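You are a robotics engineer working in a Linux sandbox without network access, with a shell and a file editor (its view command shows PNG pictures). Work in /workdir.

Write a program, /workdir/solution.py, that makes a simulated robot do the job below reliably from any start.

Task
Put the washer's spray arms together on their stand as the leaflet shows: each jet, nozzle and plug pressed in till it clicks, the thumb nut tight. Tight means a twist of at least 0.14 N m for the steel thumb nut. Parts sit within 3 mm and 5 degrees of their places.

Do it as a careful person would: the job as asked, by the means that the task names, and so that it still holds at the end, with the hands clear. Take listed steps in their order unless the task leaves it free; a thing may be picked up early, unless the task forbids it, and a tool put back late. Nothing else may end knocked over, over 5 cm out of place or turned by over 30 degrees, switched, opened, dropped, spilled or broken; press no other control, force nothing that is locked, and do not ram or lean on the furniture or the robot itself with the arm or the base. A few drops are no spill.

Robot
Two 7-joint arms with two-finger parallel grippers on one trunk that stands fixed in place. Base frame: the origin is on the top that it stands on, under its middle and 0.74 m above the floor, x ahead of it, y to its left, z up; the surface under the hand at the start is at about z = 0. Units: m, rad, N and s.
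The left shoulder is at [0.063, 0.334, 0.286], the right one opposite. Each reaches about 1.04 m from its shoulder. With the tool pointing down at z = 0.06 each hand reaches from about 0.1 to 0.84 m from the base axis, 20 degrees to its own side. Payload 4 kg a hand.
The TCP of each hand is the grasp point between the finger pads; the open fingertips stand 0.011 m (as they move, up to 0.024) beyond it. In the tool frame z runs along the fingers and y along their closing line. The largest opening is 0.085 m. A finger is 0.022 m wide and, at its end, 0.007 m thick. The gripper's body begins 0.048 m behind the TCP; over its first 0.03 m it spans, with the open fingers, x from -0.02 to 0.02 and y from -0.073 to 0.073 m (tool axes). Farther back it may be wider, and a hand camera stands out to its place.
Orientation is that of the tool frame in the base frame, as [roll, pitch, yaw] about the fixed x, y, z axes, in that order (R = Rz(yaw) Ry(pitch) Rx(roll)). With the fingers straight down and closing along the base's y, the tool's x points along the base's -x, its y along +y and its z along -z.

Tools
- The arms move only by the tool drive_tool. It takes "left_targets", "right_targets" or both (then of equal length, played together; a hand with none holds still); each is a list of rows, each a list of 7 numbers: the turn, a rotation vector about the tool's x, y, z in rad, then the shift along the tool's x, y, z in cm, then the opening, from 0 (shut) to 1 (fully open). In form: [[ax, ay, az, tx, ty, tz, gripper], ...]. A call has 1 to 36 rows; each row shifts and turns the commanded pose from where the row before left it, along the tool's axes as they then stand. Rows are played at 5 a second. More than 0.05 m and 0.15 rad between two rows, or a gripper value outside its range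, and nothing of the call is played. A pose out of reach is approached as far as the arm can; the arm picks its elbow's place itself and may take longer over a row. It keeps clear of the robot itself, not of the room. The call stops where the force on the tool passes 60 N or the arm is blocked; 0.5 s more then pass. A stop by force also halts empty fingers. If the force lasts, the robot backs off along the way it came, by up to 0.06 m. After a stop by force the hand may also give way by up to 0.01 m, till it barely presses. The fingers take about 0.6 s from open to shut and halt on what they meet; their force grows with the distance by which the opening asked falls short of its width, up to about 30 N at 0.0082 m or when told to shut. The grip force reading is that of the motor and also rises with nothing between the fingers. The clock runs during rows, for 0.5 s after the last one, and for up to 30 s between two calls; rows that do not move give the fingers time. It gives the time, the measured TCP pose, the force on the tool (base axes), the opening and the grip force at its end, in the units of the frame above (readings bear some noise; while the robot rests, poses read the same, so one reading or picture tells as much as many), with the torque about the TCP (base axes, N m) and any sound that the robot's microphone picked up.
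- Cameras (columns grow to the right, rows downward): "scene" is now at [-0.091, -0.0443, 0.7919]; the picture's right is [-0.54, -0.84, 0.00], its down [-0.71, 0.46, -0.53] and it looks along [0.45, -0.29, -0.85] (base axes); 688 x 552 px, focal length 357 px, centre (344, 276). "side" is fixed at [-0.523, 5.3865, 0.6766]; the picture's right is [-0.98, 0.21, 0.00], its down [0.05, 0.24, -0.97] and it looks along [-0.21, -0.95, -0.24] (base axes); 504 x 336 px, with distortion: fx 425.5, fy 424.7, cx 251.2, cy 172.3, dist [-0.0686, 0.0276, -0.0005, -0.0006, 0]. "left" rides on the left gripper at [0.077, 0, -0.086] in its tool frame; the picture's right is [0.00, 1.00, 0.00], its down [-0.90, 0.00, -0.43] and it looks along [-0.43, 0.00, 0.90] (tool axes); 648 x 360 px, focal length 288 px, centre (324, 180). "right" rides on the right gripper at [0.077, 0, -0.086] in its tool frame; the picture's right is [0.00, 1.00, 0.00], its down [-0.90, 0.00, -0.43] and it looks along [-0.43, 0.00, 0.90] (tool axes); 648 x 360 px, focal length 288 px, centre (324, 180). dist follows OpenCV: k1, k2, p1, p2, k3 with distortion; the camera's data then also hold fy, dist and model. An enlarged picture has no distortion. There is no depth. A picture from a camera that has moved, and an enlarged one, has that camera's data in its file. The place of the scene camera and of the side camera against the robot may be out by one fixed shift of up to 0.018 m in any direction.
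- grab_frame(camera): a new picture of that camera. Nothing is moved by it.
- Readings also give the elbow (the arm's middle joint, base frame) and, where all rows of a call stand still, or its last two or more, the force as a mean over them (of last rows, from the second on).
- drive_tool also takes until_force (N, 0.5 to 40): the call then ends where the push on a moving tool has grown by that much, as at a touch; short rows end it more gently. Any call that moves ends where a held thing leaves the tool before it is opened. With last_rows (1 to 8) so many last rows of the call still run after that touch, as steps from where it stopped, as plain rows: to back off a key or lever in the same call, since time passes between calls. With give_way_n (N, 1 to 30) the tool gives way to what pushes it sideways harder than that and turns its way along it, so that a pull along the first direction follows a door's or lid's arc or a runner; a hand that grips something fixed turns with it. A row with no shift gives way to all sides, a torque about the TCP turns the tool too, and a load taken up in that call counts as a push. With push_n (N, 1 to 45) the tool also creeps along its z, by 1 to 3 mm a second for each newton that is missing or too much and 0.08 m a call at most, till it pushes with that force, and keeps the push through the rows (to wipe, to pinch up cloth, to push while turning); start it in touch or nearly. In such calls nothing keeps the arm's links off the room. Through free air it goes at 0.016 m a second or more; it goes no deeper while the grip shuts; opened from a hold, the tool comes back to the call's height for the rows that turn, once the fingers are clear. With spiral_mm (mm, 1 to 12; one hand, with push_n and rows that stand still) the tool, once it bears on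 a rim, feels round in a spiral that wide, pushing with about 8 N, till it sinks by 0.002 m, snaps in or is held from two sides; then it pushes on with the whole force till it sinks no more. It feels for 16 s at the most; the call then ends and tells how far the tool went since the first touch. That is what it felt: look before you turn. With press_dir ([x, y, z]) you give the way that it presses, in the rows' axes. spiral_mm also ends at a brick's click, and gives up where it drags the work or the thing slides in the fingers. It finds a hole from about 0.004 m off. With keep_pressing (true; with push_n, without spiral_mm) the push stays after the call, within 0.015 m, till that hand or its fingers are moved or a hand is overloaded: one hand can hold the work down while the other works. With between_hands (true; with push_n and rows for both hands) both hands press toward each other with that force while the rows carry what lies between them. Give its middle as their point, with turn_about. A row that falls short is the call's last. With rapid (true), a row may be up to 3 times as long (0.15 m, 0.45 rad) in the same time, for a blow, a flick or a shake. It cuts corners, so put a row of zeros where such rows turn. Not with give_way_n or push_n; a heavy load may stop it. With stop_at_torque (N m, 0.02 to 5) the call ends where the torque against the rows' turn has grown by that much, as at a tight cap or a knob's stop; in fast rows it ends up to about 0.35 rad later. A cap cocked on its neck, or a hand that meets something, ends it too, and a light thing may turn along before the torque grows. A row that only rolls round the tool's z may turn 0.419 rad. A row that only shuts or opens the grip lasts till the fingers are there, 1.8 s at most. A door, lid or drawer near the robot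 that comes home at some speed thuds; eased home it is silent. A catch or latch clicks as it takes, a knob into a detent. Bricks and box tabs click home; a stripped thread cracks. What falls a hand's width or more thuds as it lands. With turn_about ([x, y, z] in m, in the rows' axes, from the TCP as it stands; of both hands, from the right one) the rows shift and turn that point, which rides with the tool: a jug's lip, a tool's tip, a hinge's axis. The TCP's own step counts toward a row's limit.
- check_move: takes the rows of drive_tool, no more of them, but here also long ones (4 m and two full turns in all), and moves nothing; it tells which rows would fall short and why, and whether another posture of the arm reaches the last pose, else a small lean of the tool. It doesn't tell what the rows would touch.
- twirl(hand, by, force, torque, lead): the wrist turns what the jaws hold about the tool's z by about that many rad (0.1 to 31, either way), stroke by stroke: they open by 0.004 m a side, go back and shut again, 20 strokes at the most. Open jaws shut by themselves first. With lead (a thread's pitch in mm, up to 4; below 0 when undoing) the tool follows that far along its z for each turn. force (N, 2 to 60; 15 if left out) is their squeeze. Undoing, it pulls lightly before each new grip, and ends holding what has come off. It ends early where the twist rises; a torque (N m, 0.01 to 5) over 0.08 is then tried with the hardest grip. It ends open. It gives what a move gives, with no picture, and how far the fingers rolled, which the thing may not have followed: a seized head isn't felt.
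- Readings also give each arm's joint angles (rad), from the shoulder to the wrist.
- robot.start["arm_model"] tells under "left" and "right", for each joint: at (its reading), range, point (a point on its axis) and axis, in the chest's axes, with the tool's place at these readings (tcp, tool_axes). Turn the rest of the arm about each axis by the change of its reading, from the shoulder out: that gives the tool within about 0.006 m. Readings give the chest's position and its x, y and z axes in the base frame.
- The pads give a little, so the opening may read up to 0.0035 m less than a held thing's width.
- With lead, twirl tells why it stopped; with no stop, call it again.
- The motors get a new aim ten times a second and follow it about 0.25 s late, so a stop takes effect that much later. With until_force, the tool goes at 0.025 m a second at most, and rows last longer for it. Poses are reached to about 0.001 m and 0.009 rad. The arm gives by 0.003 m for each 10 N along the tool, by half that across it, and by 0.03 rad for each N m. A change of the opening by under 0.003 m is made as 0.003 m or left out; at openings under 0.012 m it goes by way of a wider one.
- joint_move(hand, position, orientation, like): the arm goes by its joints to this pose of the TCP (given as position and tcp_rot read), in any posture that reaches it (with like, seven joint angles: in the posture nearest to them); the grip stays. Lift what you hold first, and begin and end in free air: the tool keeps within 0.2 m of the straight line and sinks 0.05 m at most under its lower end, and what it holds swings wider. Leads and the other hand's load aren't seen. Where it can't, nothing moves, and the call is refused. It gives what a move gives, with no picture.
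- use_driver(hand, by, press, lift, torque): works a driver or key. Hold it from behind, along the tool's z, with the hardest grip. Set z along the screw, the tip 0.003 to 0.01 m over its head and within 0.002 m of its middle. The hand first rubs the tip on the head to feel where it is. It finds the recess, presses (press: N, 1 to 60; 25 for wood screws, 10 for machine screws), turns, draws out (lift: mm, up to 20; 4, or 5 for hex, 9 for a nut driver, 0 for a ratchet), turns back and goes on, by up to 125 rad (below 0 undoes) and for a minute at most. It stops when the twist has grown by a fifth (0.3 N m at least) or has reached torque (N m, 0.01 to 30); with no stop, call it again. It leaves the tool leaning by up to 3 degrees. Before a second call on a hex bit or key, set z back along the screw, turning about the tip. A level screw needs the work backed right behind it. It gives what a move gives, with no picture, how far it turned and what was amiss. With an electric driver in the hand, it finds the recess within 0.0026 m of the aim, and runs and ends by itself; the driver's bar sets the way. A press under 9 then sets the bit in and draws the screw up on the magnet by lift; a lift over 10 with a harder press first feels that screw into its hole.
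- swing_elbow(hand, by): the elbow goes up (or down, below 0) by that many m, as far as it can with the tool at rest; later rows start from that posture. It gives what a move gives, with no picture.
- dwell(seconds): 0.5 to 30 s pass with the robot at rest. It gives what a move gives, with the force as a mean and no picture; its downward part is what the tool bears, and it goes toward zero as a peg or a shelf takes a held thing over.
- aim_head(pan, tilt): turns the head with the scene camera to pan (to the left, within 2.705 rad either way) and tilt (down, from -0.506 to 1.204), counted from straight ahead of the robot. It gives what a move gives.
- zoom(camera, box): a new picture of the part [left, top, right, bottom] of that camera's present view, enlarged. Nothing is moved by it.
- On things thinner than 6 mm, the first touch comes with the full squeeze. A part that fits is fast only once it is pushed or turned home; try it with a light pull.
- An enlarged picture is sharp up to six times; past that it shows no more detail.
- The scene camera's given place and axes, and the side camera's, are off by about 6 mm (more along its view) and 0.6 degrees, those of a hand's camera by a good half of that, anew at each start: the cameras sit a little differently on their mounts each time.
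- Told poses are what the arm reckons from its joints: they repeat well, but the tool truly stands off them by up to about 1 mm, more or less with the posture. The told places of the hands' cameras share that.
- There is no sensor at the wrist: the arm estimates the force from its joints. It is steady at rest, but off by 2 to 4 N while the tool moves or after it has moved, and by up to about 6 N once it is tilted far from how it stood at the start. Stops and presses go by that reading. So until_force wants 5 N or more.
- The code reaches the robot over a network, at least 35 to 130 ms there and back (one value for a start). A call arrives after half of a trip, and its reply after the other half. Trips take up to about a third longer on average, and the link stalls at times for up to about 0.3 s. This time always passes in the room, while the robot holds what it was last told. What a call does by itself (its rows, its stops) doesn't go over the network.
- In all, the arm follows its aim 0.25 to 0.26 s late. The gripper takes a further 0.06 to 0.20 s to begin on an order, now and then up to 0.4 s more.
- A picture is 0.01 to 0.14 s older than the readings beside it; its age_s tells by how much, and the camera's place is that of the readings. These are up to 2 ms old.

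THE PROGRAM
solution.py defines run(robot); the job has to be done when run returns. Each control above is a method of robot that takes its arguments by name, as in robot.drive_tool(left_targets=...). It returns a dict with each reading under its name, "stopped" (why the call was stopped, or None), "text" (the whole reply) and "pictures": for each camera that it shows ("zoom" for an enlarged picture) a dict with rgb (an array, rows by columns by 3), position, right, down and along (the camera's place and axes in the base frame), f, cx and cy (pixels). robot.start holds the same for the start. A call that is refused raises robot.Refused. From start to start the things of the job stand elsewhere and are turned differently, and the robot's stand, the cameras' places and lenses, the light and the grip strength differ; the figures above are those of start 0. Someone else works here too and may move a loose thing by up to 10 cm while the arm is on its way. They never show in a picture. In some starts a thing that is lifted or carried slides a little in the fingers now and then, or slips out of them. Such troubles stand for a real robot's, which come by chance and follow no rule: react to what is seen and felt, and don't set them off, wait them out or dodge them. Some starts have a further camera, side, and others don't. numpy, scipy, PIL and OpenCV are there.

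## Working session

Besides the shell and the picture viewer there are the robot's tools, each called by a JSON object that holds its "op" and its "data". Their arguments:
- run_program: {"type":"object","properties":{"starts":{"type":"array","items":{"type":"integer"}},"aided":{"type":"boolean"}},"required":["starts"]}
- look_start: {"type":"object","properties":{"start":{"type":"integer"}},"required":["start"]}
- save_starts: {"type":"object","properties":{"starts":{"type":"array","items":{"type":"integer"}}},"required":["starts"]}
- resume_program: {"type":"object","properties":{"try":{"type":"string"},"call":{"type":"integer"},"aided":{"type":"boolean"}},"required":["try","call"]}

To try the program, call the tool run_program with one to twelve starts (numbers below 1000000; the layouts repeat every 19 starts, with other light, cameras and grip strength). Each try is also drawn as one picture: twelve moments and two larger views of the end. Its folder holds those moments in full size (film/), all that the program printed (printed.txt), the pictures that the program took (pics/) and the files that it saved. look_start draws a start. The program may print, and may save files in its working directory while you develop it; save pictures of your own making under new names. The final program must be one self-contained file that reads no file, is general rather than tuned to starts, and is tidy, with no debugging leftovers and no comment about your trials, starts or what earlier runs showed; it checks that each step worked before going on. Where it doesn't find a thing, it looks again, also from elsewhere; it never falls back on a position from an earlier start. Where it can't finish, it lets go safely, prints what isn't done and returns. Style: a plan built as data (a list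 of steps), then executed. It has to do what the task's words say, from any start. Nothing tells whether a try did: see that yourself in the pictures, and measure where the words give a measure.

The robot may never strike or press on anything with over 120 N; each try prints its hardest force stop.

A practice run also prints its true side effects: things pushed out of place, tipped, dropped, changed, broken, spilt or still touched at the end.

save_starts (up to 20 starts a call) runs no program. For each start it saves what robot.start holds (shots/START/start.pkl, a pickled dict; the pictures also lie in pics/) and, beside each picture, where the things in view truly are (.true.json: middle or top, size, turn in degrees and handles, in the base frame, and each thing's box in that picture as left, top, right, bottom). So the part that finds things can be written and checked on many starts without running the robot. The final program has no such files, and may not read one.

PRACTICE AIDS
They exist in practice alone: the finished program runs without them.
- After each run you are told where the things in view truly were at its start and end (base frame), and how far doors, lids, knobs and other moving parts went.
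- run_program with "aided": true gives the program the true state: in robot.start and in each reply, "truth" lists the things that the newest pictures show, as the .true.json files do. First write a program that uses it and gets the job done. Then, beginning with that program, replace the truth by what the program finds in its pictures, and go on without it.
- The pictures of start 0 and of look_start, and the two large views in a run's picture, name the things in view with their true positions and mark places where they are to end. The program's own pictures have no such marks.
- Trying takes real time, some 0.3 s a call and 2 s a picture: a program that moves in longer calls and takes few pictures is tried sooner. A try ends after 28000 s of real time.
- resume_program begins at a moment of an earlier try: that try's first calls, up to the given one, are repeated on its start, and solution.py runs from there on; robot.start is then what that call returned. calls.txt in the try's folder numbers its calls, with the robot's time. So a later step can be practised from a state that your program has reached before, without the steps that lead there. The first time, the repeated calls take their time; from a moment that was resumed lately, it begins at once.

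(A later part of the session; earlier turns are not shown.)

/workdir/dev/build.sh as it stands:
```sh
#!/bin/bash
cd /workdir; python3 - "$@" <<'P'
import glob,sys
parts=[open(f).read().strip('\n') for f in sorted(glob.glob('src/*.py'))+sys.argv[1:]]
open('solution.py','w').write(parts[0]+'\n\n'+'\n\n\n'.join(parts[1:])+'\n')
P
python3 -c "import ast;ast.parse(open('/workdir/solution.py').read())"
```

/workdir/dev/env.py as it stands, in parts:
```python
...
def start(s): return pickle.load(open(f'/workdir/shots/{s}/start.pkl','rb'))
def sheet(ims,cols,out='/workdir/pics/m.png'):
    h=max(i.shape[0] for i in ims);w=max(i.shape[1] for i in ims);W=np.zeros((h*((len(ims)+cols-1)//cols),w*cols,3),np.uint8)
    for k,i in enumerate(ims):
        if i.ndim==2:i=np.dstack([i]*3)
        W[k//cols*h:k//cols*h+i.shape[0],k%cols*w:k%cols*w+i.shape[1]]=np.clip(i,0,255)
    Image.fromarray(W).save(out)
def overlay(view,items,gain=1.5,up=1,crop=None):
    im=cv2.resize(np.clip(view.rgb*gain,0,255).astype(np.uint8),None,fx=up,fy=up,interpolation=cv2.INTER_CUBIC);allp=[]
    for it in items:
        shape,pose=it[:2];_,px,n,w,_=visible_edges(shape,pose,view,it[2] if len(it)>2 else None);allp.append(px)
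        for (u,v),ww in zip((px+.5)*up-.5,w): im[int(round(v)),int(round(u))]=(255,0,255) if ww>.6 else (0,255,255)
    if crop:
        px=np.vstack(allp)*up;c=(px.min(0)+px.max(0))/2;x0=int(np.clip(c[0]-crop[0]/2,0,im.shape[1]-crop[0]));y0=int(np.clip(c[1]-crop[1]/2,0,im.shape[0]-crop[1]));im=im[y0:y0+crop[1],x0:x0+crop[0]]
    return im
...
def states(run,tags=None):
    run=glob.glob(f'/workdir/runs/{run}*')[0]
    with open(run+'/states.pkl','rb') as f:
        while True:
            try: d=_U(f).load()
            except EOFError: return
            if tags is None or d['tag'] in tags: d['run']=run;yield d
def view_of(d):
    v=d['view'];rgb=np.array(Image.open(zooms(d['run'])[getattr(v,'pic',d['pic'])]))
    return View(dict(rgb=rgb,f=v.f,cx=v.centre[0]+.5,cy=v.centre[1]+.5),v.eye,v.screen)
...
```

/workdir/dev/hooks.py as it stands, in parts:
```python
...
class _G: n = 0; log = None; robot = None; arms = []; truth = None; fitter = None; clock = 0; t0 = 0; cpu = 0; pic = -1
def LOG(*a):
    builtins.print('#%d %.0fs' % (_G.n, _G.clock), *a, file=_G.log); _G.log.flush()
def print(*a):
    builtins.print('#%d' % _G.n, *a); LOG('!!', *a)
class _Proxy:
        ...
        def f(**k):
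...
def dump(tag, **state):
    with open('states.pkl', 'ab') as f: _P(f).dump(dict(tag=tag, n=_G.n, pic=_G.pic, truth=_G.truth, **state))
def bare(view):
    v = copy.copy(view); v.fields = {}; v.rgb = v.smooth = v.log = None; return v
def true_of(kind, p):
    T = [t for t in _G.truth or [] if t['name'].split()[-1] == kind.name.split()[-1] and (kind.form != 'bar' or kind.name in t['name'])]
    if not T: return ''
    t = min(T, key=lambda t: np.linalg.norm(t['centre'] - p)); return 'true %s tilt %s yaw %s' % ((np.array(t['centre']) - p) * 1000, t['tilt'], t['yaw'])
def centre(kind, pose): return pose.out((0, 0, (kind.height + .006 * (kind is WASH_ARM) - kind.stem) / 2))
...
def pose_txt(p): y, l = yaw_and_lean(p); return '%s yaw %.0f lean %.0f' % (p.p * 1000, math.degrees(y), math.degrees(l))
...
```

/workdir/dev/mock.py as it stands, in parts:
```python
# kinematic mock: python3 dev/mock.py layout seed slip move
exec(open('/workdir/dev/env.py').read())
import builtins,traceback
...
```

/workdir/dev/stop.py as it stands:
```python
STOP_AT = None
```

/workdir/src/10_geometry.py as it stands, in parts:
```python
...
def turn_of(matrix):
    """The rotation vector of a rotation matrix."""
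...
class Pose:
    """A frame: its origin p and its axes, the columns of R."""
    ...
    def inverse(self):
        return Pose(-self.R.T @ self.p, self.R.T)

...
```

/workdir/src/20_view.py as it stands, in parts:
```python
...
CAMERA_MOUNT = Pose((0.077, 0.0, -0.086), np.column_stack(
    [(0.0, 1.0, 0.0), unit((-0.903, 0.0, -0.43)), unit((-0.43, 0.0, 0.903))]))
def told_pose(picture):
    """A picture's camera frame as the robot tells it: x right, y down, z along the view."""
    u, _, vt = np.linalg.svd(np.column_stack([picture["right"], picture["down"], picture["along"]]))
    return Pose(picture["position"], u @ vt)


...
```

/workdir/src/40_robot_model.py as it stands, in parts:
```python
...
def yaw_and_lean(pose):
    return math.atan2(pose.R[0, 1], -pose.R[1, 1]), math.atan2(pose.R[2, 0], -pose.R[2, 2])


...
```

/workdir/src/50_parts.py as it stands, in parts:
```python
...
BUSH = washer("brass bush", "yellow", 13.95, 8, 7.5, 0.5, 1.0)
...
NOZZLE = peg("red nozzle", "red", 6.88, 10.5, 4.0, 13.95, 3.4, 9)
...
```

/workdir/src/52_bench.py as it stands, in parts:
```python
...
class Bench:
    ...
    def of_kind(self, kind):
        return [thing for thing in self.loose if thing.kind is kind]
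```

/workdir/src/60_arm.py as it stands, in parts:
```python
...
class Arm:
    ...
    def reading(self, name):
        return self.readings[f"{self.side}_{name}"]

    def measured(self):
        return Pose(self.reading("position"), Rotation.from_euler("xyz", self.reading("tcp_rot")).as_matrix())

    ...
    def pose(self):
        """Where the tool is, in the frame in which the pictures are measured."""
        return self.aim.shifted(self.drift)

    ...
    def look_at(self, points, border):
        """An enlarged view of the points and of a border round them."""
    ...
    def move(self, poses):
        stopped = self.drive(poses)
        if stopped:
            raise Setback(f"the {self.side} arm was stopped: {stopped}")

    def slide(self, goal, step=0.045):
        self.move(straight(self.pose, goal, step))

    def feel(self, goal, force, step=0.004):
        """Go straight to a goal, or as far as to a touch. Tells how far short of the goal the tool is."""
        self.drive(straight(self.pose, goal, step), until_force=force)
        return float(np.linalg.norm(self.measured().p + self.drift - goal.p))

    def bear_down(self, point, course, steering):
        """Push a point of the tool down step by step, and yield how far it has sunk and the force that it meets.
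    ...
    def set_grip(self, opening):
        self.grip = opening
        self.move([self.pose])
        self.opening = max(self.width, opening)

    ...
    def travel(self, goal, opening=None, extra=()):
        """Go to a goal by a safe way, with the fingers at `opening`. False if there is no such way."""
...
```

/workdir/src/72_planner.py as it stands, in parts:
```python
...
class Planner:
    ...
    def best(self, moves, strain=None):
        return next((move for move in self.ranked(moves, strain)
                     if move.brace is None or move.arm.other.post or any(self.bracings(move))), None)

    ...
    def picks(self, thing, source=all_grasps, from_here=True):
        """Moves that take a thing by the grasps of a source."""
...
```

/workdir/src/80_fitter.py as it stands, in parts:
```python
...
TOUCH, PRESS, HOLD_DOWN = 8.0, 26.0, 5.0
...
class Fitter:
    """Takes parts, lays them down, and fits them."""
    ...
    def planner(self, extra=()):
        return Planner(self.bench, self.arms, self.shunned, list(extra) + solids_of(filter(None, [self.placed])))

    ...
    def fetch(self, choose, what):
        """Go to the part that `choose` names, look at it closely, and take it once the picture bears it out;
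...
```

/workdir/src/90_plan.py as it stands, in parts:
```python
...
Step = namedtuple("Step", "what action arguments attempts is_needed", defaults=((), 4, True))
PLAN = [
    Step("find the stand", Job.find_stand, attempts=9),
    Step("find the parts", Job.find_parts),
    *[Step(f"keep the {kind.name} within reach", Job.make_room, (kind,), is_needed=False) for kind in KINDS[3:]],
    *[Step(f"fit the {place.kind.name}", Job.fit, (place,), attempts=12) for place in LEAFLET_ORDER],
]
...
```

```bash
cd /workdir; cat src/40_robot_model.py | head -60; awk -F'[# ]' '($2>725 && $2<760) || ($2>1020 && $2<1050)' runs/050_start36/log.txt | cut -c1-160; echo; awk -F'[# ]' '($2>640 && $2<675) || ($2>1000 && $2<1030)' runs/050_start41/log.txt | cut -c1-160
```

```text
# ---------------------------------------------------------------- the robot's shape and kinematics

WIDEST = 0.085
PAD_HALF_WIDTH, PAD_THICKNESS, PAD_LENGTH = 0.011, 0.007, 0.0375
LINK_RADII = (0.056, 0.052, 0.048)
JOINT_STIFFNESS = np.array([1100.0] * 4 + [500.0] * 3)
TOOL_GIVE = np.diag([0.00015, 0.00015, 0.0003])


def fingertip(opening):
    """How far the fingertips stand beyond the TCP."""
    return math.sqrt(0.05715 ** 2 - (opening / 2 - 0.0057) ** 2) - 0.0328


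def finger_solids(opening):
    tip, inner, tool = fingertip(opening), opening / 2, Pose()
    solids = []
    for side in (1, -1):
        solids += [block(tool, (-PAD_HALF_WIDTH, side * inner, tip - PAD_LENGTH),
                         (PAD_HALF_WIDTH, side * (inner + PAD_THICKNESS), tip)),
                   block(tool, (-0.0085, side * (inner + PAD_THICKNESS), tip - PAD_LENGTH),
                         (0.0085, side * (inner + 0.0135), tip - 0.0065))]
    return solids


def palm_solids(opening):
    """The heel of the hand, its palm and the finger links, in the tool's frame."""
    tip, inner, tool = fingertip(opening), opening / 2, Pose()
    solids = [block(tool, (-0.019, -0.02, -0.062), (0.019, 0.02, -0.046)),
              block(tool, (-0.019, -0.04, -0.1), (0.019, 0.04, -0.062))]
    for side in (1, -1):
        hinge, knee = (0.0, side * (inner + 0.008), tip - 0.043), (0.0, side * (inner + 0.025), tip - 0.052)
        knuckle = (0.0, side * (0.057 + 0.11 * opening), -0.062 - 0.25 * opening)
        for a, b, half_width in ((hinge, knee, 0.0135), (knee, knuckle, 0.0135),
                                 (knuckle, (0.0, side * 0.03, -0.088), 0.008),
                                 (hinge, (0.0, side * 0.0127, -0.083), 0.0195)):
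            length = np.linalg.norm(np.subtract(b, a))
            along = unit(np.subtract(b, a))
            frame = Pose(a, np.column_stack([(1.0, 0.0, 0.0), np.cross(along, (1.0, 0.0, 0.0)), along]))
            solids.append(block(frame, (-half_width, -0.006, -0.005), (half_width, 0.006, length + 0.005)))
    return solids


def wrist_solids():
    """The gripper's body, and the cameras and the box that stand out from it, in the tool's frame."""
    tool = Pose()
    return [drum(tool, 0.039, -0.2, -0.098),
            block(tool, (-0.056, -0.019, -0.118), (-0.031, 0.019, -0.08)),
            block(CAMERA_MOUNT, (-0.015, -0.014, -0.027), (0.015, 0.014, -0.001)),
            rod((0.037, 0.0, -0.118), (0.07, 0.0, -0.103), 0.007),
            block(tool, (0.036, -0.046, -0.166), (0.081, 0.046, -0.134))]


@functools.lru_cache(maxsize=None)
def hand_balls(opening_mm):
    """The hand as clusters of (points, radius) in the tool's frame: fingers, heel, palm and wrist."""
    opening = opening_mm / 1000
    heel, *palm = palm_solids(opening)
    return [(np.vstack([surface(solid, spacing) for solid in solids]), radius)
            for solids, spacing, radius in ((finger_solids(opening), 0.0075, 0.0), ([heel], 0.007, 0.002),
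#727 1133s   seat pic 84 sup 0.71 seen 0.29 size 0.1 shift [ 0.3  0.6 -0.1] yaw 0.08
#727 1133s   seated pic 84 sup 0.71 seen 0.68 size 0.6 height 1.1 tilt 0.7 
#727 1133s STEP fit the red nozzle (58, 0, 96) real 1767 cpu 161
#730 1144s  travel right True [ 603.7 -738.9   59.9] yaw 42 lean 52 1.2s
#732 1144s   survey pic 85 1.1s loose 6 boards 2 ['m0.84 [ 2.2 -1.1 -0.3] ']
#736 1150s  feel short 0.4 F [0.2 0.4 0.2] w 26.0
#739 1154s !! fit the red nozzle: the fingers did not close on the red nozzle
#744 1173s  travel right True [ 429.  -618.3   59.9] yaw -120 lean 52 0.4s
#746 1173s   survey pic 86 1.6s loose 6 boards 2 ['m0.90 [ 1.1 -0.6 -0.1] ']
#750 1179s  feel short 0.8 F [1.7 0.4 0.7] w 26.0
#752 1181s  gripped red nozzle 0.90 cost 0.07 w 14.0
#755 1190s  travel right True [ 425.  -369.2  135.4] yaw -105 lean -38 0.3s
#757 1190s   hold pic 87 sup 0.80 seen 0.89 size -0.1 moved [-0.5  0.6 -0.2] [-2.4 -0.5  1.9] 
#757 1190s   seat pic 87 sup 0.89 seen 0.22 size 0.7 shift [-0.8  1.2 -0.1] yaw 0.22
#1023 1550s  travel left True [137.3 609.7 390. ] yaw 74 lean 0 0.4s
#1026 1554s  travel right True [ 391.5 -553.3   62.3] yaw -45 lean -15 0.1s
#1028 1554s   survey pic 114 1.3s loose 2 boards 2 ['m0.69 [ 1.9 -0.3 -0.3] ']
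#1032 1560s  feel short 0.9 F [ 1.8 -1.2  0.9] w 40.0
#1035 1564s !! fit the brass bush: the fingers did not close on the brass bush
#1037 1567s  travel right True [ 392.8 -554.    62.3] yaw -60 lean -15 0.0s
#1039 1567s   survey pic 115 1.1s loose 2 boards 2 ['m0.70 [-6.8 -5.1  0. ] ']
#1043 1573s  feel short 1.5 F [ 1.9 -2.5  0.7] w 40.0
#1045 1575s  gripped brass bush -0.27 cost 0.28 w 27.2
#1047 1578s  travel right True [ 373.2 -354.   165.2] yaw -60 lean -15 0.1s
#1049 1578s   hold pic 116 sup 0.78 seen 0.90 size 0.4 moved [ 0.3 -0.1  0.9] [-0.1 -0.4  0. ] 
#1049 1578s   seat pic 116 sup 0.54 seen 0.11 size 0.2 shift [ 0.4  0.9 -0.1] yaw 0.27

#642 991s  feel short 0.5 F [-1.2 -1.5 -0.7] w 26.0
#642 991s  lowered height -0.3
#645 994s   seat pic 77 sup 0.66 seen 0.18 size 0.2 shift [-1.3  0.6  0.1] yaw -0.02
#645 994s   seated pic 77 sup 0.81 seen 0.72 size 0.3 height 0.5 tilt 0.4 
#645 994s STEP fit the rinse arm (0, 0, 80) real 1541 cpu 157
#647 1000s  travel right True [ 211.5 -459.5  118.4] yaw -6 lean -23 0.1s
#649 1000s   survey pic 78 2.3s loose 7 boards 2 ['m0.85 [1.3 1.3 0. ] ']
#652 1010s  feel short 0.9 F [ 0.6 -1.1  0.2] w 36.0
#655 1014s !! fit the rinse arm: the fingers did not close on the rinse arm
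#656 1017s  travel right True [ 242.7 -461.3  118.4] yaw -6 lean -23 0.0s
#658 1017s   survey pic 79 1.8s loose 7 boards 2 []
#659 1021s  travel right True [ 299.  -420.5  118.4] yaw -5 lean -23 0.1s
#661 1021s   survey pic 80 4.2s loose 7 boards 2 ['m0.78 [-0.4  0.2  0. ] ']
#664 1032s  feel short 0.8 F [-0.6 -0.6 -1.4] w 36.0
#667 1036s  gripped rinse arm -0.40 cost 0.48 w 24.0
#669 1040s  travel right True [ 384.1 -251.   165.9] yaw 0 lean -23 0.3s
#671 1040s   hold pic 81 sup 0.87 seen 0.77 size -0.0 moved [-0.2 -0.1 -0.2] [ 0.1 -0.4  0.1] 
#671 1040s   seat pic 81 sup 0.73 seen 0.18 size 0.1 shift [-1.2  0.5  0.2] yaw -0.06
#674 1042s   hold pic 82 sup 0.87 seen 0.77 size -0.0 moved [0. 0. 0.] [0.  0.1 0.1] 
#674 1042s   seat pic 82 sup 0.72 seen 0.18 size 0.1 shift [-1.3  0.5  0.2] yaw -0.07
#1003 1532s  travel left True [137.6 609.3 390. ] yaw 74 lean 0 0.2s
#1005 1535s  travel right True [ 425.6 -488.1   62.3] yaw -0 lean -15 0.1s
#1007 1535s   survey pic 113 0.9s loose 2 boards 2 ['m0.78 [ 0.2  0.8 -0. ] ']
#1011 1541s  feel short 1.3 F [ 0.9  0.4 -0.1] w 40.0
#1014 1545s !! fit the brass bush: the fingers did not close on the brass bush
#1016 1548s  travel right True [ 425.7 -486.5   62.3] yaw 15 lean -15 0.0s
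#1018 1548s   survey pic 114 1.2s loose 2 boards 2 ['m0.80 [-1.1 -9.4 -0. ] ']
#1022 1554s  feel short 1.3 F [-2.   0.  -0.3] w 40.0
#1024 1556s  gripped brass bush -0.27 cost 0.28 w 27.2
#1026 1559s  travel right True [ 379.6 -250.3  165. ] yaw 15 lean -15 0.2s
#1028 1559s   hold pic 115 sup 0.77 seen 0.89 size 0.2 moved [0.9 0.1 0.8] [-0.4 -0.   0.1] 
#1028 1559s   seat pic 115 sup 0.69 seen 0.14 size 0.7 shift [-1.   0.9 -0.3] yaw 0.00
```

```bash
cd /workdir; cat > /tmp/a.py <<'E'
exec(open('dev/env.py').read())
ims=[]
for run,pics in (('050_start36',(114,115,85)),('050_start41',(113,114,79))):
 for d in states(run,('survey',)):
    v=d['view']
    if v.pic in pics and d['focus']:
        vv=view_of(d);b=d['bench'];f=d['focus']
        im=overlay(vv,[(f.kind.shape,f.pose)],gain=1.3)
        cv2.putText(im,'%s %d'%(run,v.pic),(5,20),0,.6,(0,255,0),1);ims.append(cv2.resize(im,None,fx=.72,fy=.72))
sheet(ims,3)
E
python3 /tmp/a.py; sed -n 1028,1046p runs/050_start36/calls.txt | paste -s; sed -n 1007,1025p runs/050_start41/calls.txt | paste -s; grep -c 'did not close' runs/04[3-7]*/log.txt runs/03[89]*/log.txt runs/04[0-2]*/log.txt | grep -v ':0'
```

```text
1028 1554.5 s zoom	1029 1557.1 s drive_tool	1030 1558.0 s drive_tool	1031 1558.1 s check_move	1032 1560.5 s drive_tool	1033 1561.7 s drive_tool	1034 1563.3 s drive_tool	1035 1564.1 s drive_tool	1036 1565.8 s drive_tool	1037 1566.9 s drive_tool	1038 1567.0 s check_move	1039 1567.1 s zoom	1040 1569.5 s drive_tool	1041 1570.3 s drive_tool	1042 1570.4 s check_move	1043 1572.8 s drive_tool	1044 1573.8 s drive_tool	1045 1574.9 s drive_tool	1046 1576.1 s joint_move
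1007 1535.2 s zoom	1008 1537.6 s drive_tool	1009 1538.4 s drive_tool	1010 1538.5 s check_move	1011 1540.9 s drive_tool	1012 1542.3 s drive_tool	1013 1544.0 s drive_tool	1014 1544.8 s drive_tool	1015 1546.5 s drive_tool	1016 1547.5 s drive_tool	1017 1547.7 s check_move	1018 1547.8 s zoom	1019 1550.2 s drive_tool	1020 1551.0 s drive_tool	1021 1551.2 s check_move	1022 1553.6 s drive_tool	1023 1554.8 s drive_tool	1024 1555.8 s drive_tool	1025 1557.1 s joint_move
runs/043_start21/log.txt:1
runs/043_start28/log.txt:1
runs/043_start30/log.txt:2
runs/041_start6/log.txt:2
runs/041_start7/log.txt:1
runs/042_start6/log.txt:2
```

View /workdir/pics/m.png

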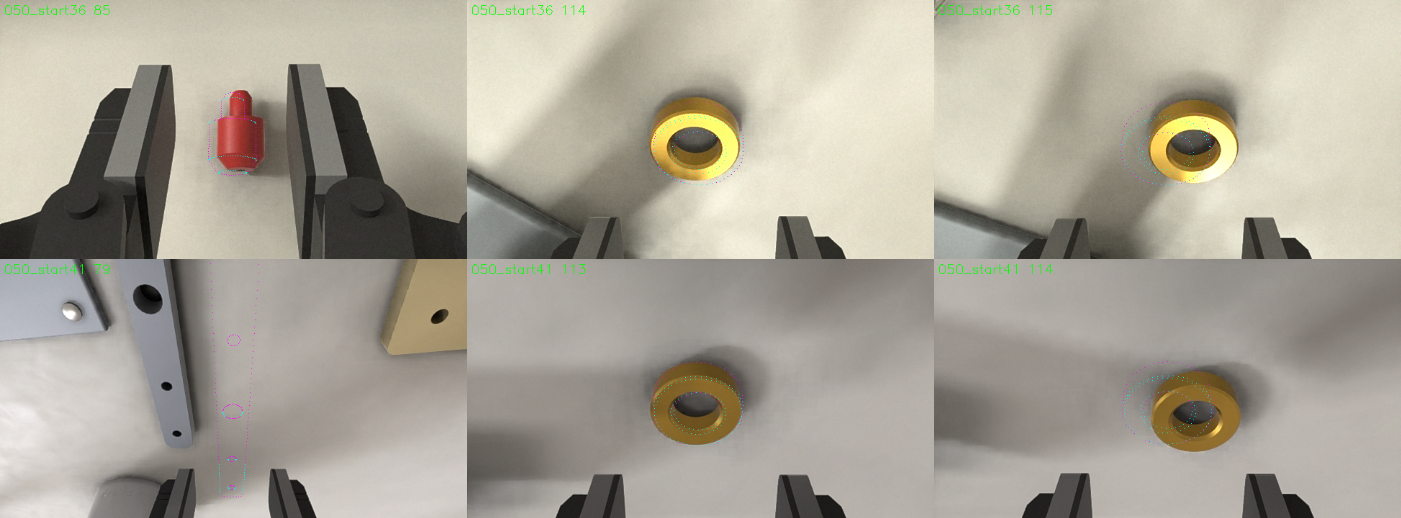

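```bash
cd /workdir; for f in runs/043_start{21,28,30} runs/041_start{6,7} runs/042_start6 runs/050_start32 runs/049*; do echo $f; grep -B3 -A5 'did not close' $f/log.txt | grep -E 'feel|did not|survey pic.*\[|gripped' | cut -c1-170 | head -12; done
```

```text
runs/043_start21
#41 147s   survey pic 21 1.9s loose 18 boards 2 ['m0.83 [3.  1.9 0.5] ']
#45 160s  feel short 0.5 F [-1.5  0.5  0.8] w 34.4
#48 163s !! keep the blue jet within reach: the fingers did not close on the blue jet
#53 196s   survey pic 22 1.8s loose 18 boards 2 ['m0.72 [-3.7 -4.5 -0.2] ']
#58 212s   survey pic 23 2.2s loose 18 boards 2 ['m0.87 [-0.3  1.1  0.3] ']
runs/043_start28
#275 572s   survey pic 45 3.6s loose 13 boards 2 ['m0.81 [ 0.4 -0.2  0.7] ']
#279 588s  feel short 0.4 F [-0.1 -1.2  1.4] w 34.6
#282 591s !! fit the blue jet: the fingers did not close on the blue jet
#286 623s   survey pic 46 4.1s loose 13 boards 2 ['m0.85 [ 5.1 -0.8  0. ] ']
#290 633s  feel short 0.3 F [-0.8  0.1  0.2] w 28.8
#293 637s  gripped blue jet -0.52 cost 1.13 w 16.6
runs/043_start30
#945 1567s   survey pic 119 1.3s loose 3 boards 2 ['m0.72 [-0.2 -0.2 -0.5] ']
#948 1572s  feel short 0.3 F [ 1.7 -1.1 -2. ] w 39.9
#951 1576s !! fit the brass bush: the fingers did not close on the brass bush
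#954 1577s   survey pic 120 1.2s loose 3 boards 2 ['m0.71 [-0.9  1.6 -0. ] ']
#957 1582s  feel short 1.3 F [ 2.5 -1.   0.2] w 39.9
#960 1586s !! fit the brass bush: the fingers did not close on the brass bush
#963 1588s   survey pic 121 1.3s loose 3 boards 2 ['m0.79 [-9.5 -2.7  0.1] ']
#966 1594s  feel short 1.5 F [ 1.  -2.1 -0.3] w 39.9
#968 1596s  gripped brass bush -0.27 cost 0.28 w 26.9
runs/041_start6
#696 1054s   survey pic 90 1.0s loose 6 boards 2 ['m0.88 [ 6.9 -4.4 -0.5] ']
#700 1059s  feel short 0.9 F [ 3.2 -3.2  5.1] w 26.0
#703 1062s !! fit the red nozzle: the fingers did not close on the red nozzle
#707 1064s   survey pic 91 0.7s loose 5 boards 2 []
#720 1110s   survey pic 98 2.4s loose 5 boards 2 ['m0.83 [ 0.3  0.2 -0. ] ']
#724 1117s  feel short 0.7 F [ 4.  -1.4  5.2] w 26.0
#727 1120s !! fit the red nozzle: the fingers did not close on the red nozzle
#731 1122s   survey pic 99 1.2s loose 4 boards 2 []
runs/041_start7
#309 630s   survey pic 45 1.6s loose 14 boards 2 ['m0.82 [ 1.1 -2.3  0.2] ']
#313 636s  feel short 0.3 F [-1.4 -1.9  0.9] w 28.9
#316 639s !! fit the blue jet: the fingers did not close on the blue jet
#321 658s   survey pic 46 1.9s loose 13 boards 2 []
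runs/042_start6
#135 286s   survey pic 33 1.7s loose 14 boards 2 ['m0.85 [-0.1 -0.2 -0.3] ']
#139 292s  feel short 0.5 F [ 2.7 -0.6  3.6] w 26.0
#142 295s !! fit the red nozzle: the fingers did not close on the red nozzle
#146 301s   survey pic 34 0.8s loose 14 boards 2 []
#151 306s   survey pic 35 2.4s loose 14 boards 2 ['m0.84 [-0.4  0.2 -0.2] ']
#155 313s  feel short 0.7 F [ 4.2 -3.1  4.8] w 26.0
#158 316s !! fit the red nozzle: the fingers did not close on the red nozzle
#162 320s   survey pic 36 0.9s loose 13 boards 2 []
runs/050_start32
#1154 1815s  feel short 0.6 F [-0.3  1.5  1.9] w 31.0
#1157 1818s !! fit the red nozzle: the fingers did not close on the red nozzle
#1161 1837s   survey pic 128 1.6s loose 2 boards 2 []
#1181 1894s  feel short 0.7 F [1.  1.8 1.3] w 25.9
#1184 1896s !! fit the red nozzle: the fingers did not close on the red nozzle
#1188 1909s   survey pic 135 1.5s loose 2 boards 2 []
runs/049_start1015
runs/049_start1025
#990 2229s   survey pic 231 2.6s loose 9 boards 2 ['m0.51 [ 0.1 -1.  -0.1] true [-1.  -0.4  0.4] tilt 90 yaw -28.0']
#994 2239s  feel short 0.5 F [-1.4 -1.3  1.1] w 30.0
#997 2242s !! fit the black end plug: the fingers did not close on the black end plug
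#1001 2258s   survey pic 232 2.4s loose 9 boards 2 ['m0.51 [ 0.1 -0.6 -0.1] true [-0.4 -0.6  0.5] tilt 90 yaw -24.0']
#1005 2266s   survey pic 233 2.1s loose 9 boards 2 ['m0.52 [0.4 0.1 0.2] true [-0.8 -0.7  0.3] tilt 90 yaw -24.0']
runs/049_start1041
runs/049_start20
```

```bash
cd /workdir; cat > dev/exp.py <<'E'
# experiment: repeated grasps with pictures
def _grip(self, move):
    arm = move.arm
    short = arm.feel(move.pose, TOUCH)
    v = arm.look_at(move.thing.points, 0.015); dump('before', view=bare(v), arm=arm, thing=move.thing)
    f0 = arm.force
    arm.set_grip(0.0)
    LOG('CLOSED', move.thing.kind.name, arm.side, pose_txt(move.pose), 'w %.1f' % (1000 * arm.width), 'ff', arm.reading('finger_force'), 'dF', arm.force - f0, 'off', (arm.measured().p + arm.drift - move.pose.p) * 1000, 'drift', arm.drift * 1000, 'pic', _G.pic, true_of(move.thing.kind, centre(move.thing.kind, move.thing.pose)))
    v = arm.look_at(move.thing.points, 0.015); dump('after', view=bare(v), arm=arm, thing=move.thing)
    arm.set_grip(move.opening)
    # touch the table
    p0 = arm.pose
    for sunk, load in arm.bear_down(np.zeros(3), lambda g, l: np.zeros(3), 0.0):
        if load > 6 or sunk > 0.008: break
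    arm.slide(p0); arm.slide(move.hover)
    arm.travel(arm.home)
Fitter.grip = _grip
def _exp(job, kind, n):
    f = job.fitter; seat = next(s for s in job.seats.values() if s.kind is kind)
    for k in range(n):
        things = f.bench.of_kind(kind)
        def choose():
            P = f.planner(); P.arms = [a for a in P.arms if a.side == 'right']
            return P.best(m for t in f.bench.of_kind(kind) for m in P.picks(t, fitting_grasps) if kind is not BUSH or abs(yaw_and_lean(m.pose)[1] + .27) < .01)
        try: f.fetch(choose, kind.name)
        except Setback as e: print(e)
PLAN[2:] = [Step('exp', _exp, (BUSH, 5), 1), Step('exp', _exp, (NOZZLE, 5), 1)]
LAST_STEP = Step('none', lambda job: None)
E
dev/build.sh dev/hooks.py dev/stop.py dev/exp.py; python3 -c "import solution"
```

```text
(no output)
```

{"op": "run_program", "data": {"starts": [38,41], "aided": true}}

```text
start 38: the program ran to its end; ended at 289 s after 156 calls; force stops 0; side effects: none; picture: runs/051_start38/film.png
truly, at the start (base frame, m): bearing ring middle [0.367, 0.009, 0.005], turned -168.0 degrees; wide wash arm middle [0.34, -0.239, 0.012], turned 12.0 degrees; spacer sleeve middle [0.504, -0.488, 0.011], turned 62.0 degrees; narrow rinse arm middle [0.13, -0.498, 0.008], turned 141.0 degrees; brass bush middle [0.397, -0.88, 0.004], turned -20.0 degrees; steel thumb nut middle [0.605, -0.815, 0.008], turned 159.0 degrees; red rinse nozzle middle [0.3, -0.622, 0.007], turned -102.0 degrees; red rinse nozzle middle [0.419, -0.417, 0.013], turned 101.0 degrees; red rinse nozzle middle [0.364, -0.627, 0.007], turned -66.0 degrees; blue wash jet middle [0.469, -0.112, 0.009], turned -151.0 degrees; blue wash jet middle [0.355, -0.381, 0.015], turned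 -18.0 degrees; blue wash jet middle [0.511, 0.023, 0.009], turned -102.0 degrees; blue wash jet middle [0.517, -0.112, 0.009], turned -55.0 degrees; orange wash jet middle [0.158, -0.127, 0.009], turned -36.0 degrees; orange wash jet middle [0.202, -0.346, 0.009], turned 114.0 degrees; black end plug middle [0.575, -0.102, 0.009], turned 74.0 degrees
truly, at the end (base frame, m): bearing ring middle [0.367, 0.009, 0.005], turned -168.0 degrees; wide wash arm middle [0.34, -0.239, 0.012], turned 12.0 degrees; spacer sleeve middle [0.504, -0.488, 0.011], turned 62.0 degrees; narrow rinse arm middle [0.13, -0.498, 0.008], turned 141.0 degrees; brass bush middle [0.362, -0.856, 0.004], turned -14.0 degrees; steel thumb nut middle [0.605, -0.815, 0.008], turned 159.0 degrees; red rinse nozzle middle [0.3, -0.622, 0.007], turned -102.0 degrees; red rinse nozzle middle [0.419, -0.417, 0.013], turned 101.0 degrees; red rinse nozzle middle [0.364, -0.627, 0.007], turned -66.0 degrees; blue wash jet middle [0.469, -0.112, 0.009], turned -151.0 degrees; blue wash jet middle [0.355, -0.381, 0.015], turned -18.0 degrees; blue wash jet middle [0.511, 0.023, 0.009], turned -102.0 degrees; blue wash jet middle [0.517, -0.112, 0.009], turned -55.0 degrees; orange wash jet middle [0.158, -0.127, 0.009], turned -36.0 degrees; orange wash jet middle [0.202, -0.346, 0.009], turned 114.0 degrees; black end plug middle [0.575, -0.102, 0.009], turned 74.0 degrees
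#28 counts [1, 1, 1, 1, 1, 2, 2, 2, 4, 4] 2
#156 there is no way to take red nozzle
#156 there is no way to take red nozzle
#156 there is no way to take red nozzle
#156 there is no way to take red nozzle
#156 there is no way to take red nozzle
#156 The spray arms are put together.

start 41: the program ran to its end; ended at 461 s after 246 calls; force stops 0; side effects: none; picture: runs/051_start41/film.png
truly, at the start (base frame, m): bearing ring middle [0.37, -0.055, 0.005], turned -73.0 degrees; wide wash arm middle [0.361, 0.01, 0.012], turned -1.0 degrees; narrow rinse arm middle [0.204, -0.457, 0.008], turned 84.0 degrees; brass bush middle [0.421, -0.487, 0.004], turned -92.0 degrees; steel thumb nut middle [0.437, -0.732, 0.008], turned 26.0 degrees; red rinse nozzle middle [0.374, -0.512, 0.007], turned 90.0 degrees; red rinse nozzle middle [0.514, -0.517, 0.007], turned 0.0 degrees; red rinse nozzle middle [0.525, -0.629, 0.007], turned -129.0 degrees; red rinse nozzle middle [0.377, -0.607, 0.007], turned 8.0 degrees; blue wash jet middle [0.461, -0.099, 0.013], turned 91.0 degrees; blue wash jet middle [0.482, 0.121, 0.009], turned 108.0 degrees; blue wash jet middle [0.11, 0.167, 0.009], turned 44.0 degrees; blue wash jet middle [0.27, -0.184, 0.015], turned 90.0 degrees; orange wash jet middle [0.214, -0.195, 0.009], turned -112.0 degrees; orange wash jet middle [0.103, -0.18, 0.009], turned 154.0 degrees; black end plug middle [0.615, 0.015, 0.009], turned -24.0 degrees
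truly, at the end (base frame, m): bearing ring middle [0.37, -0.055, 0.005], turned -73.0 degrees; wide wash arm middle [0.361, 0.01, 0.012], turned -1.0 degrees; narrow rinse arm middle [0.204, -0.457, 0.008], turned 84.0 degrees; brass bush middle [0.487, -0.427, 0.004], turned -90.0 degrees; steel thumb nut middle [0.437, -0.732, 0.008], turned 26.0 degrees; red rinse nozzle middle [0.378, -0.511, 0.007], turned 1.0 degrees; red rinse nozzle middle [0.514, -0.517, 0.007], turned 0.0 degrees; red rinse nozzle middle [0.525, -0.629, 0.007], turned -129.0 degrees; red rinse nozzle middle [0.377, -0.607, 0.007], turned 8.0 degrees; blue wash jet middle [0.461, -0.099, 0.013], turned 91.0 degrees; blue wash jet middle [0.482, 0.121, 0.009], turned 108.0 degrees; blue wash jet middle [0.11, 0.167, 0.009], turned 44.0 degrees; blue wash jet middle [0.27, -0.184, 0.015], turned 90.0 degrees; orange wash jet middle [0.214, -0.195, 0.009], turned -112.0 degrees; orange wash jet middle [0.103, -0.18, 0.009], turned 154.0 degrees; black end plug middle [0.615, 0.015, 0.009], turned -24.0 degrees
#28 counts [1, 1, 1, 1, 1, 1, 2, 2, 4, 4] 2
#246 The spray arms are put together.
```

```bash
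cd /workdir; for s in 38 41; do grep -E 'CLOSED|bear|mount|found|survey pic.*\[' runs/051_start$s/log.txt | cut -c1-290; done
```

```text
#7 15s mount [ 6.4  1.  -7.3] sup 0.80
#28 110s found [('arm', ['0.78']), ('arm', ['0.93']), ('ring', ['0.76']), ('sleeve', ['0.80']), ('bush', ['0.71']), ('nut', ['0.59', '0.44']), ('plug', ['0.92', '0.91']), ('jet', ['0.94', '0.92']), ('jet', ['0.87', '0.86', '0.91', '0.86']), ('nozzle', ['0.91', '0.90', '0.88', '0.88'])]
#36 137s mount [-2.4  2.1 -2.7] sup 0.88
#44 161s   survey pic 20 2.0s loose 19 boards 2 ['m0.78 [ 0.3  0.4 -1. ] true [-1.8 -1.1  1. ] tilt 0 yaw -20.0']
#50 168s CLOSED brass bush right [ 397.3 -881.4   27.3] yaw -120 lean -15 w 0.0 ff 24.3 dF [ 1.  -0.2  1.8] off [2.4 3.3 2.5] drift [ 2.4  2.9 -3.1] pic 21 true [-1.8 -1.1  1. ] tilt 0 yaw -20.0
#62 177s  bear right 1.0:0 2.1:0 3.3:1 4.5:0 4.5:0 6.7:1 6.7:1 7.2:2 7.3:5 7.3:8
#69 188s   survey pic 23 1.9s loose 19 boards 2 ['m0.79 [-0.  -0.7  0. ] true [-0.7 -1.4  0.9] tilt 0 yaw -19.0']
#75 195s CLOSED brass bush right [ 397.2 -882.2   27.3] yaw -120 lean -15 w 26.5 ff 38.5 dF [0.  0.  0.3] off [-0.2 -0.2 -0.9] drift [ 2.5  2.7 -3.1] pic 24 true [-0.7 -1.4  0.9] tilt 0 yaw -19.0
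#86 203s  bear right 0.7:0 2.0:0 3.0:0 3.2:0 4.5:0 4.9:1 4.9:3 5.0:6 5.0:8
#93 215s   survey pic 26 2.1s loose 19 boards 2 ['m0.80 [0.1 0.1 0. ] true [-1.9 -0.4  0.9] tilt 0 yaw -19.0']
#99 222s CLOSED brass bush right [ 397.4 -882.1   27.3] yaw -120 lean -15 w 0.0 ff 29.7 dF [ 0.4 -0.1  3.5] off [-0.   0.3  4. ] drift [ 2.3  3.5 -2.6] pic 27 true [-1.9 -0.4  0.9] tilt 0 yaw -19.0
#104 226s  bear right 0.1:2 0.2:4 0.2:7
#111 237s   survey pic 29 1.3s loose 19 boards 2 ['m0.81 [-19.1  13.1  -0.1] true [-1.8 -0.6  0.9] tilt 0 yaw -15.0']
#115 240s   survey pic 30 1.9s loose 19 boards 2 ['m0.78 [-0.6 -0.1  0. ] true [-1.2 -0.5  0.9] tilt 0 yaw -15.0']
#121 247s CLOSED brass bush right [ 377.7 -869.1   27.3] yaw -120 lean -15 w 0.0 ff 28.5 dF [ 0.  -0.4  2.5] off [ 0.5 -1.   3.3] drift [ 2.3  2.7 -3.1] pic 31 true [-1.2 -0.5  0.9] tilt 0 yaw -15.0
#127 252s  bear right -0.0:0 -0.0:2 0.1:4 0.2:7
#134 262s   survey pic 33 1.5s loose 19 boards 2 ['m0.79 [-16.2  11.7  -0. ] true [-1.  -0.2  0.9] tilt 0 yaw -14.0']
#139 269s   survey pic 34 1.7s loose 19 boards 2 ['m0.81 [-0.1 -0.   0. ] true [-0.9 -0.2  0.9] tilt 0 yaw -14.0']
#145 276s CLOSED brass bush right [ 360.  -855.6   27.3] yaw -165 lean -15 w 28.1 ff 38.9 dF [ 0.1 -0.3  0.9] off [ 1.1 -0.2 -2.1] drift [ 3.6  1.6 -2.8] pic 35 true [-0.9 -0.2  0.9] tilt 0 yaw -14.0
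#153 282s  bear right 1.3:0 2.6:0 3.2:1 3.2:3 3.3:6 3.3:8
#7 29s mount [ 3.9 -1.1 -8.1] sup 0.89
#28 126s found [('arm', ['0.75']), ('arm', ['0.75']), ('ring', ['0.79']), ('sleeve', ['0.80']), ('bush', ['0.75']), ('nut', ['0.61']), ('plug', ['0.71', '0.87']), ('jet', ['0.93', '0.91']), ('jet', ['0.61', '0.86', '0.82', '0.85']), ('nozzle', ['0.90', '0.87', '0.87', '0.89'])]
#35 152s mount [-2.8 -3.2  4. ] sup 0.96
#43 175s   survey pic 20 2.3s loose 18 boards 2 []
#48 181s   survey pic 21 1.5s loose 18 boards 2 ['m0.78 [15.2 13.7  0. ] true [-1.5  0.1  0.1] tilt 0 yaw -91.0']
#52 185s   survey pic 22 1.8s loose 18 boards 2 ['m0.76 [-0.3  0.1 -0.1] true [-1.3  0.   0.2] tilt 0 yaw -91.0']
#58 193s CLOSED brass bush right [ 488.  -430.9   27.3] yaw -75 lean -15 w 27.2 ff 29.1 dF [-0.1 -0.2  0.3] off [ 0.1 -0.6  1.5] drift [ 1.3 -0.1 -0.2] pic 23 true [-1.3  0.   0.2] tilt 0 yaw -91.0
#66 199s  bear right 1.3:0 2.2:0 3.2:1 4.4:1 4.5:3 4.5:7
#73 208s   survey pic 25 1.9s loose 18 boards 2 ['m0.75 [-0.1 -0.2  0. ] true [-1.2  0.2  0.2] tilt 0 yaw -91.0']
#79 216s CLOSED brass bush right [ 487.9 -431.1   27.3] yaw -75 lean -15 w 27.2 ff 28.9 dF [0.2 0.  0.2] off [-1.5 -0.8  1.2] drift [ 0.6 -0.4 -0.2] pic 26 true [-1.2  0.2  0.2] tilt 0 yaw -91.0
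#87 222s  bear right 1.2:0 2.2:0 3.3:0 4.1:0 4.1:2 4.1:6
#94 232s   survey pic 28 2.0s loose 18 boards 2 ['m0.76 [-0.8  0.3  0.1] true [-1.3 -0.1  0.1] tilt 0 yaw -91.0']
#100 240s CLOSED brass bush right [ 487.1 -430.8   27.3] yaw -75 lean -15 w 27.2 ff 28.6 dF [ 0.2 -0.1  0.1] off [-0.  -0.4  0.6] drift [ 1.  -0.3 -0.6] pic 29 true [-1.3 -0.1  0.1] tilt 0 yaw -91.0
#109 247s  bear right 1.0:0 2.1:0 3.3:0 3.8:1 3.7:2 3.7:6 3.8:10
#116 256s   survey pic 31 1.9s loose 18 boards 2 ['m0.76 [ 0.3 -0.1 -0. ] true [-1.6  0.   0.2] tilt 0 yaw -91.0']
#122 264s CLOSED brass bush right [ 487.4 -430.9   27.3] yaw -75 lean -15 w 26.8 ff 28.8 dF [0.3 0.1 0.1] off [1.3 0.8 0.4] drift [ 1.4  0.2 -0.6] pic 32 true [-1.6  0.   0.2] tilt 0 yaw -91.0
#130 270s  bear right 0.8:0 2.1:0 2.9:0 3.4:1 3.4:2 3.5:7
#137 279s   survey pic 34 1.9s loose 18 boards 2 ['m0.75 [1.  0.4 0. ] true [-1.6  0.6  0.1] tilt 0 yaw -90.0']
#143 287s CLOSED brass bush right [ 488.3 -430.5   27.3] yaw -75 lean -15 w 26.8 ff 28.6 dF [-0.1  0.2  0.4] off [1.  0.9 2.1] drift [1.6 0.4 0.3] pic 35 true [-1.6  0.6  0.1] tilt 0 yaw -90.0
#151 293s  bear right 1.4:0 2.2:0 3.3:0 4.3:0(-0.5,-0.9) 4.4:2 4.4:6
#158 308s   survey pic 37 1.9s loose 18 boards 2 ['m0.87 [-0.  -0.9 -0.1] true [-1.4  1.2  0.3] tilt 90 yaw 90.0']
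#164 316s CLOSED red nozzle right [ 375.3 -533.1   24.9] yaw 90 lean 52 w 14.0 ff 27.9 dF [ 0.  -0.2  0. ] off [-0.   0.6  1.1] drift [ 1.  -0.7 -0.2] pic 38 true [-1.4  1.2  0.3] tilt 90 yaw 90.0
#171 322s  bear right 1.1:0 2.0:0 2.8:1 2.8:3 2.9:7
#177 341s   survey pic 40 2.0s loose 18 boards 2 ['m0.90 [4.7 0.2 0. ] true [-1.1  1.   0.2] tilt 90 yaw 0.0']
#182 348s CLOSED red nozzle right [ 379.9 -532.9   24.9] yaw 89 lean 52 w 13.6 ff 28.8 dF [-0.1  0.1 -0.2] off [-1.4 -0.2  0.2] drift [ 0.6 -0.7 -0.5] pic 41 true [-1.1  1.   0.2] tilt 90 yaw 0.0
#189 354s  bear right 1.3:0 2.1:0 2.2:2 2.3:5 2.3:9
#195 373s   survey pic 43 1.7s loose 18 boards 2 ['m0.87 [-1.4  0.4 -0. ] true [-1.5  1.7  0.3] tilt 90 yaw 2.0']
#200 380s CLOSED red nozzle right [ 379.1 -532.5   24.9] yaw 92 lean 52 w 13.6 ff 28.8 dF [0.1 0.2 0. ] off [ 0.6  0.2 -0.1] drift [ 1.5 -0.6 -0.6] pic 44 true [-1.5  1.7  0.3] tilt 90 yaw 2.0
#207 385s  bear right 1.2:0 2.1:1 2.1:3 2.2:6 2.2:9
#213 405s   survey pic 46 2.4s loose 18 boards 2 ['m0.87 [0.4 0.2 0. ] true [-0.9  1.5  0.2] tilt 90 yaw 1.0']
#218 412s CLOSED red nozzle right [ 379.2 -532.3   24.9] yaw 91 lean 52 w 13.6 ff 29.1 dF [ 0.2 -0.3  0.3] off [0.1 0.2 0.8] drift [ 1.4 -0.7 -0.3] pic 47 true [-0.9  1.5  0.2] tilt 90 yaw 1.0
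#225 418s  bear right 1.0:0 2.0:0 2.4:2 2.5:5 2.5:10
#231 438s   survey pic 49 1.9s loose 18 boards 2 ['m0.88 [-0. -0.  0.] true [-0.9  1.5  0.2] tilt 90 yaw 1.0']
#236 445s CLOSED red nozzle right [ 379.1 -532.3   24.9] yaw 91 lean 52 w 13.6 ff 29.2 dF [ 0.1 -0.2  0.5] off [ 0.   1.  -0.3] drift [ 1.2 -0.2 -0.9] pic 50 true [-0.9  1.5  0.2] tilt 90 yaw 1.0
#243 450s  bear right 1.1:0 1.9:0 2.0:2 2.0:5 2.0:9
```

```bash
cd /workdir; grep -n 'CAMERA_MOUNT =' -A2 src/*.py; grep -n 'def told_pose' -A5 src/*.py; cat > /tmp/a.py <<'E'
exec(open('dev/env.py').read())
R=[]
for s in sorted(int(x.split('/')[-1]) for x in glob.glob('shots/*') if x.split('/')[-1].isdigit()):
    S=start(s)
    for side in ('left','right'):
        if side not in S['pictures']: continue
        m=Pose(S[side+'_position'],Rotation.from_euler('xyz',S[side+'_tcp_rot']).as_matrix())
        t=m.inverse()*told_pose(S['pictures'][side])
        R.append((s,side=='right',*(1000*(t.p-CAMERA_MOUNT.p)),*np.degrees(turn_of(t.R@CAMERA_MOUNT.R.T))))
R=np.array(R);print(len(R));print(np.round(R[:24],2));print(R[:,2:].std(0),R[:,2:].mean(0),np.abs(R[:,2:]).max(0))
E
python3 /tmp/a.py
```

```text
src/20_view.py:3:CAMERA_MOUNT = Pose((0.077, 0.0, -0.086), np.column_stack(
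src/20_view.py-4-    [(0.0, 1.0, 0.0), unit((-0.903, 0.0, -0.43)), unit((-0.43, 0.0, 0.903))]))
src/20_view.py-5-
src/20_view.py:7:def told_pose(picture):
src/20_view.py-8-    """A picture's camera frame as the robot tells it: x right, y down, z along the view."""
src/20_view.py-9-    u, _, vt = np.linalg.svd(np.column_stack([picture["right"], picture["down"], picture["along"]]))
src/20_view.py-10-    return Pose(picture["position"], u @ vt)
src/20_view.py-11-
src/20_view.py-12-
158
[[ 0.    0.    0.1   0.89 -0.3  -0.06  0.1   0.  ]
 [ 0.    1.   -1.5  -0.4   0.6  -0.05  0.07 -0.09]
 [ 1.    0.    0.6   0.39 -0.1   0.01 -0.06 -0.06]
 [ 1.    1.   -1.47  0.92  0.55 -0.05 -0.01 -0.08]
 [ 2.    0.   -0.67 -0.58 -0.15 -0.04 -0.01 -0.06]
 [ 2.    1.    0.83 -0.96  0.84 -0.09  0.03 -0.11]
 [ 3.    0.   -0.7  -0.11 -0.   -0.06 -0.03 -0.1 ]
 [ 3.    1.    0.1  -0.9   0.8  -0.1  -0.04  0.04]
 [ 4.    0.   -0.   -0.98 -0.4  -0.09  0.02 -0.13]
 [ 4.    1.    0.8   0.59  0.5  -0.02  0.   -0.12]
 [ 5.    0.   -0.8  -0.09 -0.    0.06 -0.06 -0.16]
 [ 5.    1.   -0.3  -1.03  0.6   0.03 -0.05 -0.11]
 [ 6.    0.   -1.4  -0.71  1.4  -0.04  0.02  0.03]
 [ 6.    1.   -0.2  -1.22  2.2  -0.04  0.01  0.02]
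 [ 7.    0.    0.3   0.26 -0.4   0.04 -0.04  0.04]
 [ 7.    1.   -0.3   1.2   1.1   0.03 -0.09 -0.06]
 [ 8.    0.   -0.3   0.77 -0.3   0.1   0.07  0.01]
 [ 8.    1.   -1.7  -0.37  0.6   0.07  0.05 -0.01]
 [ 9.    0.   -0.    0.53 -0.1  -0.03 -0.01  0.04]
 [ 9.    1.   -1.4   0.31  1.4  -0.05 -0.06  0.03]
 [10.    0.    0.2  -0.83 -0.1  -0.11 -0.16 -0.01]
 [10.    1.    1.1   0.4   0.8  -0.15 -0.13  0.04]
 [11.    0.   -0.27  0.77 -0.15  0.11  0.01  0.08]
 [11.    1.   -0.9  -0.41  0.5   0.07  0.04  0.01]]
[0.754 0.721 0.521 0.061 0.056 0.066] [-0.127  0.028  0.278 -0.003 -0.016  0.003] [2.4   1.595 2.201 0.179 0.159 0.161]
```

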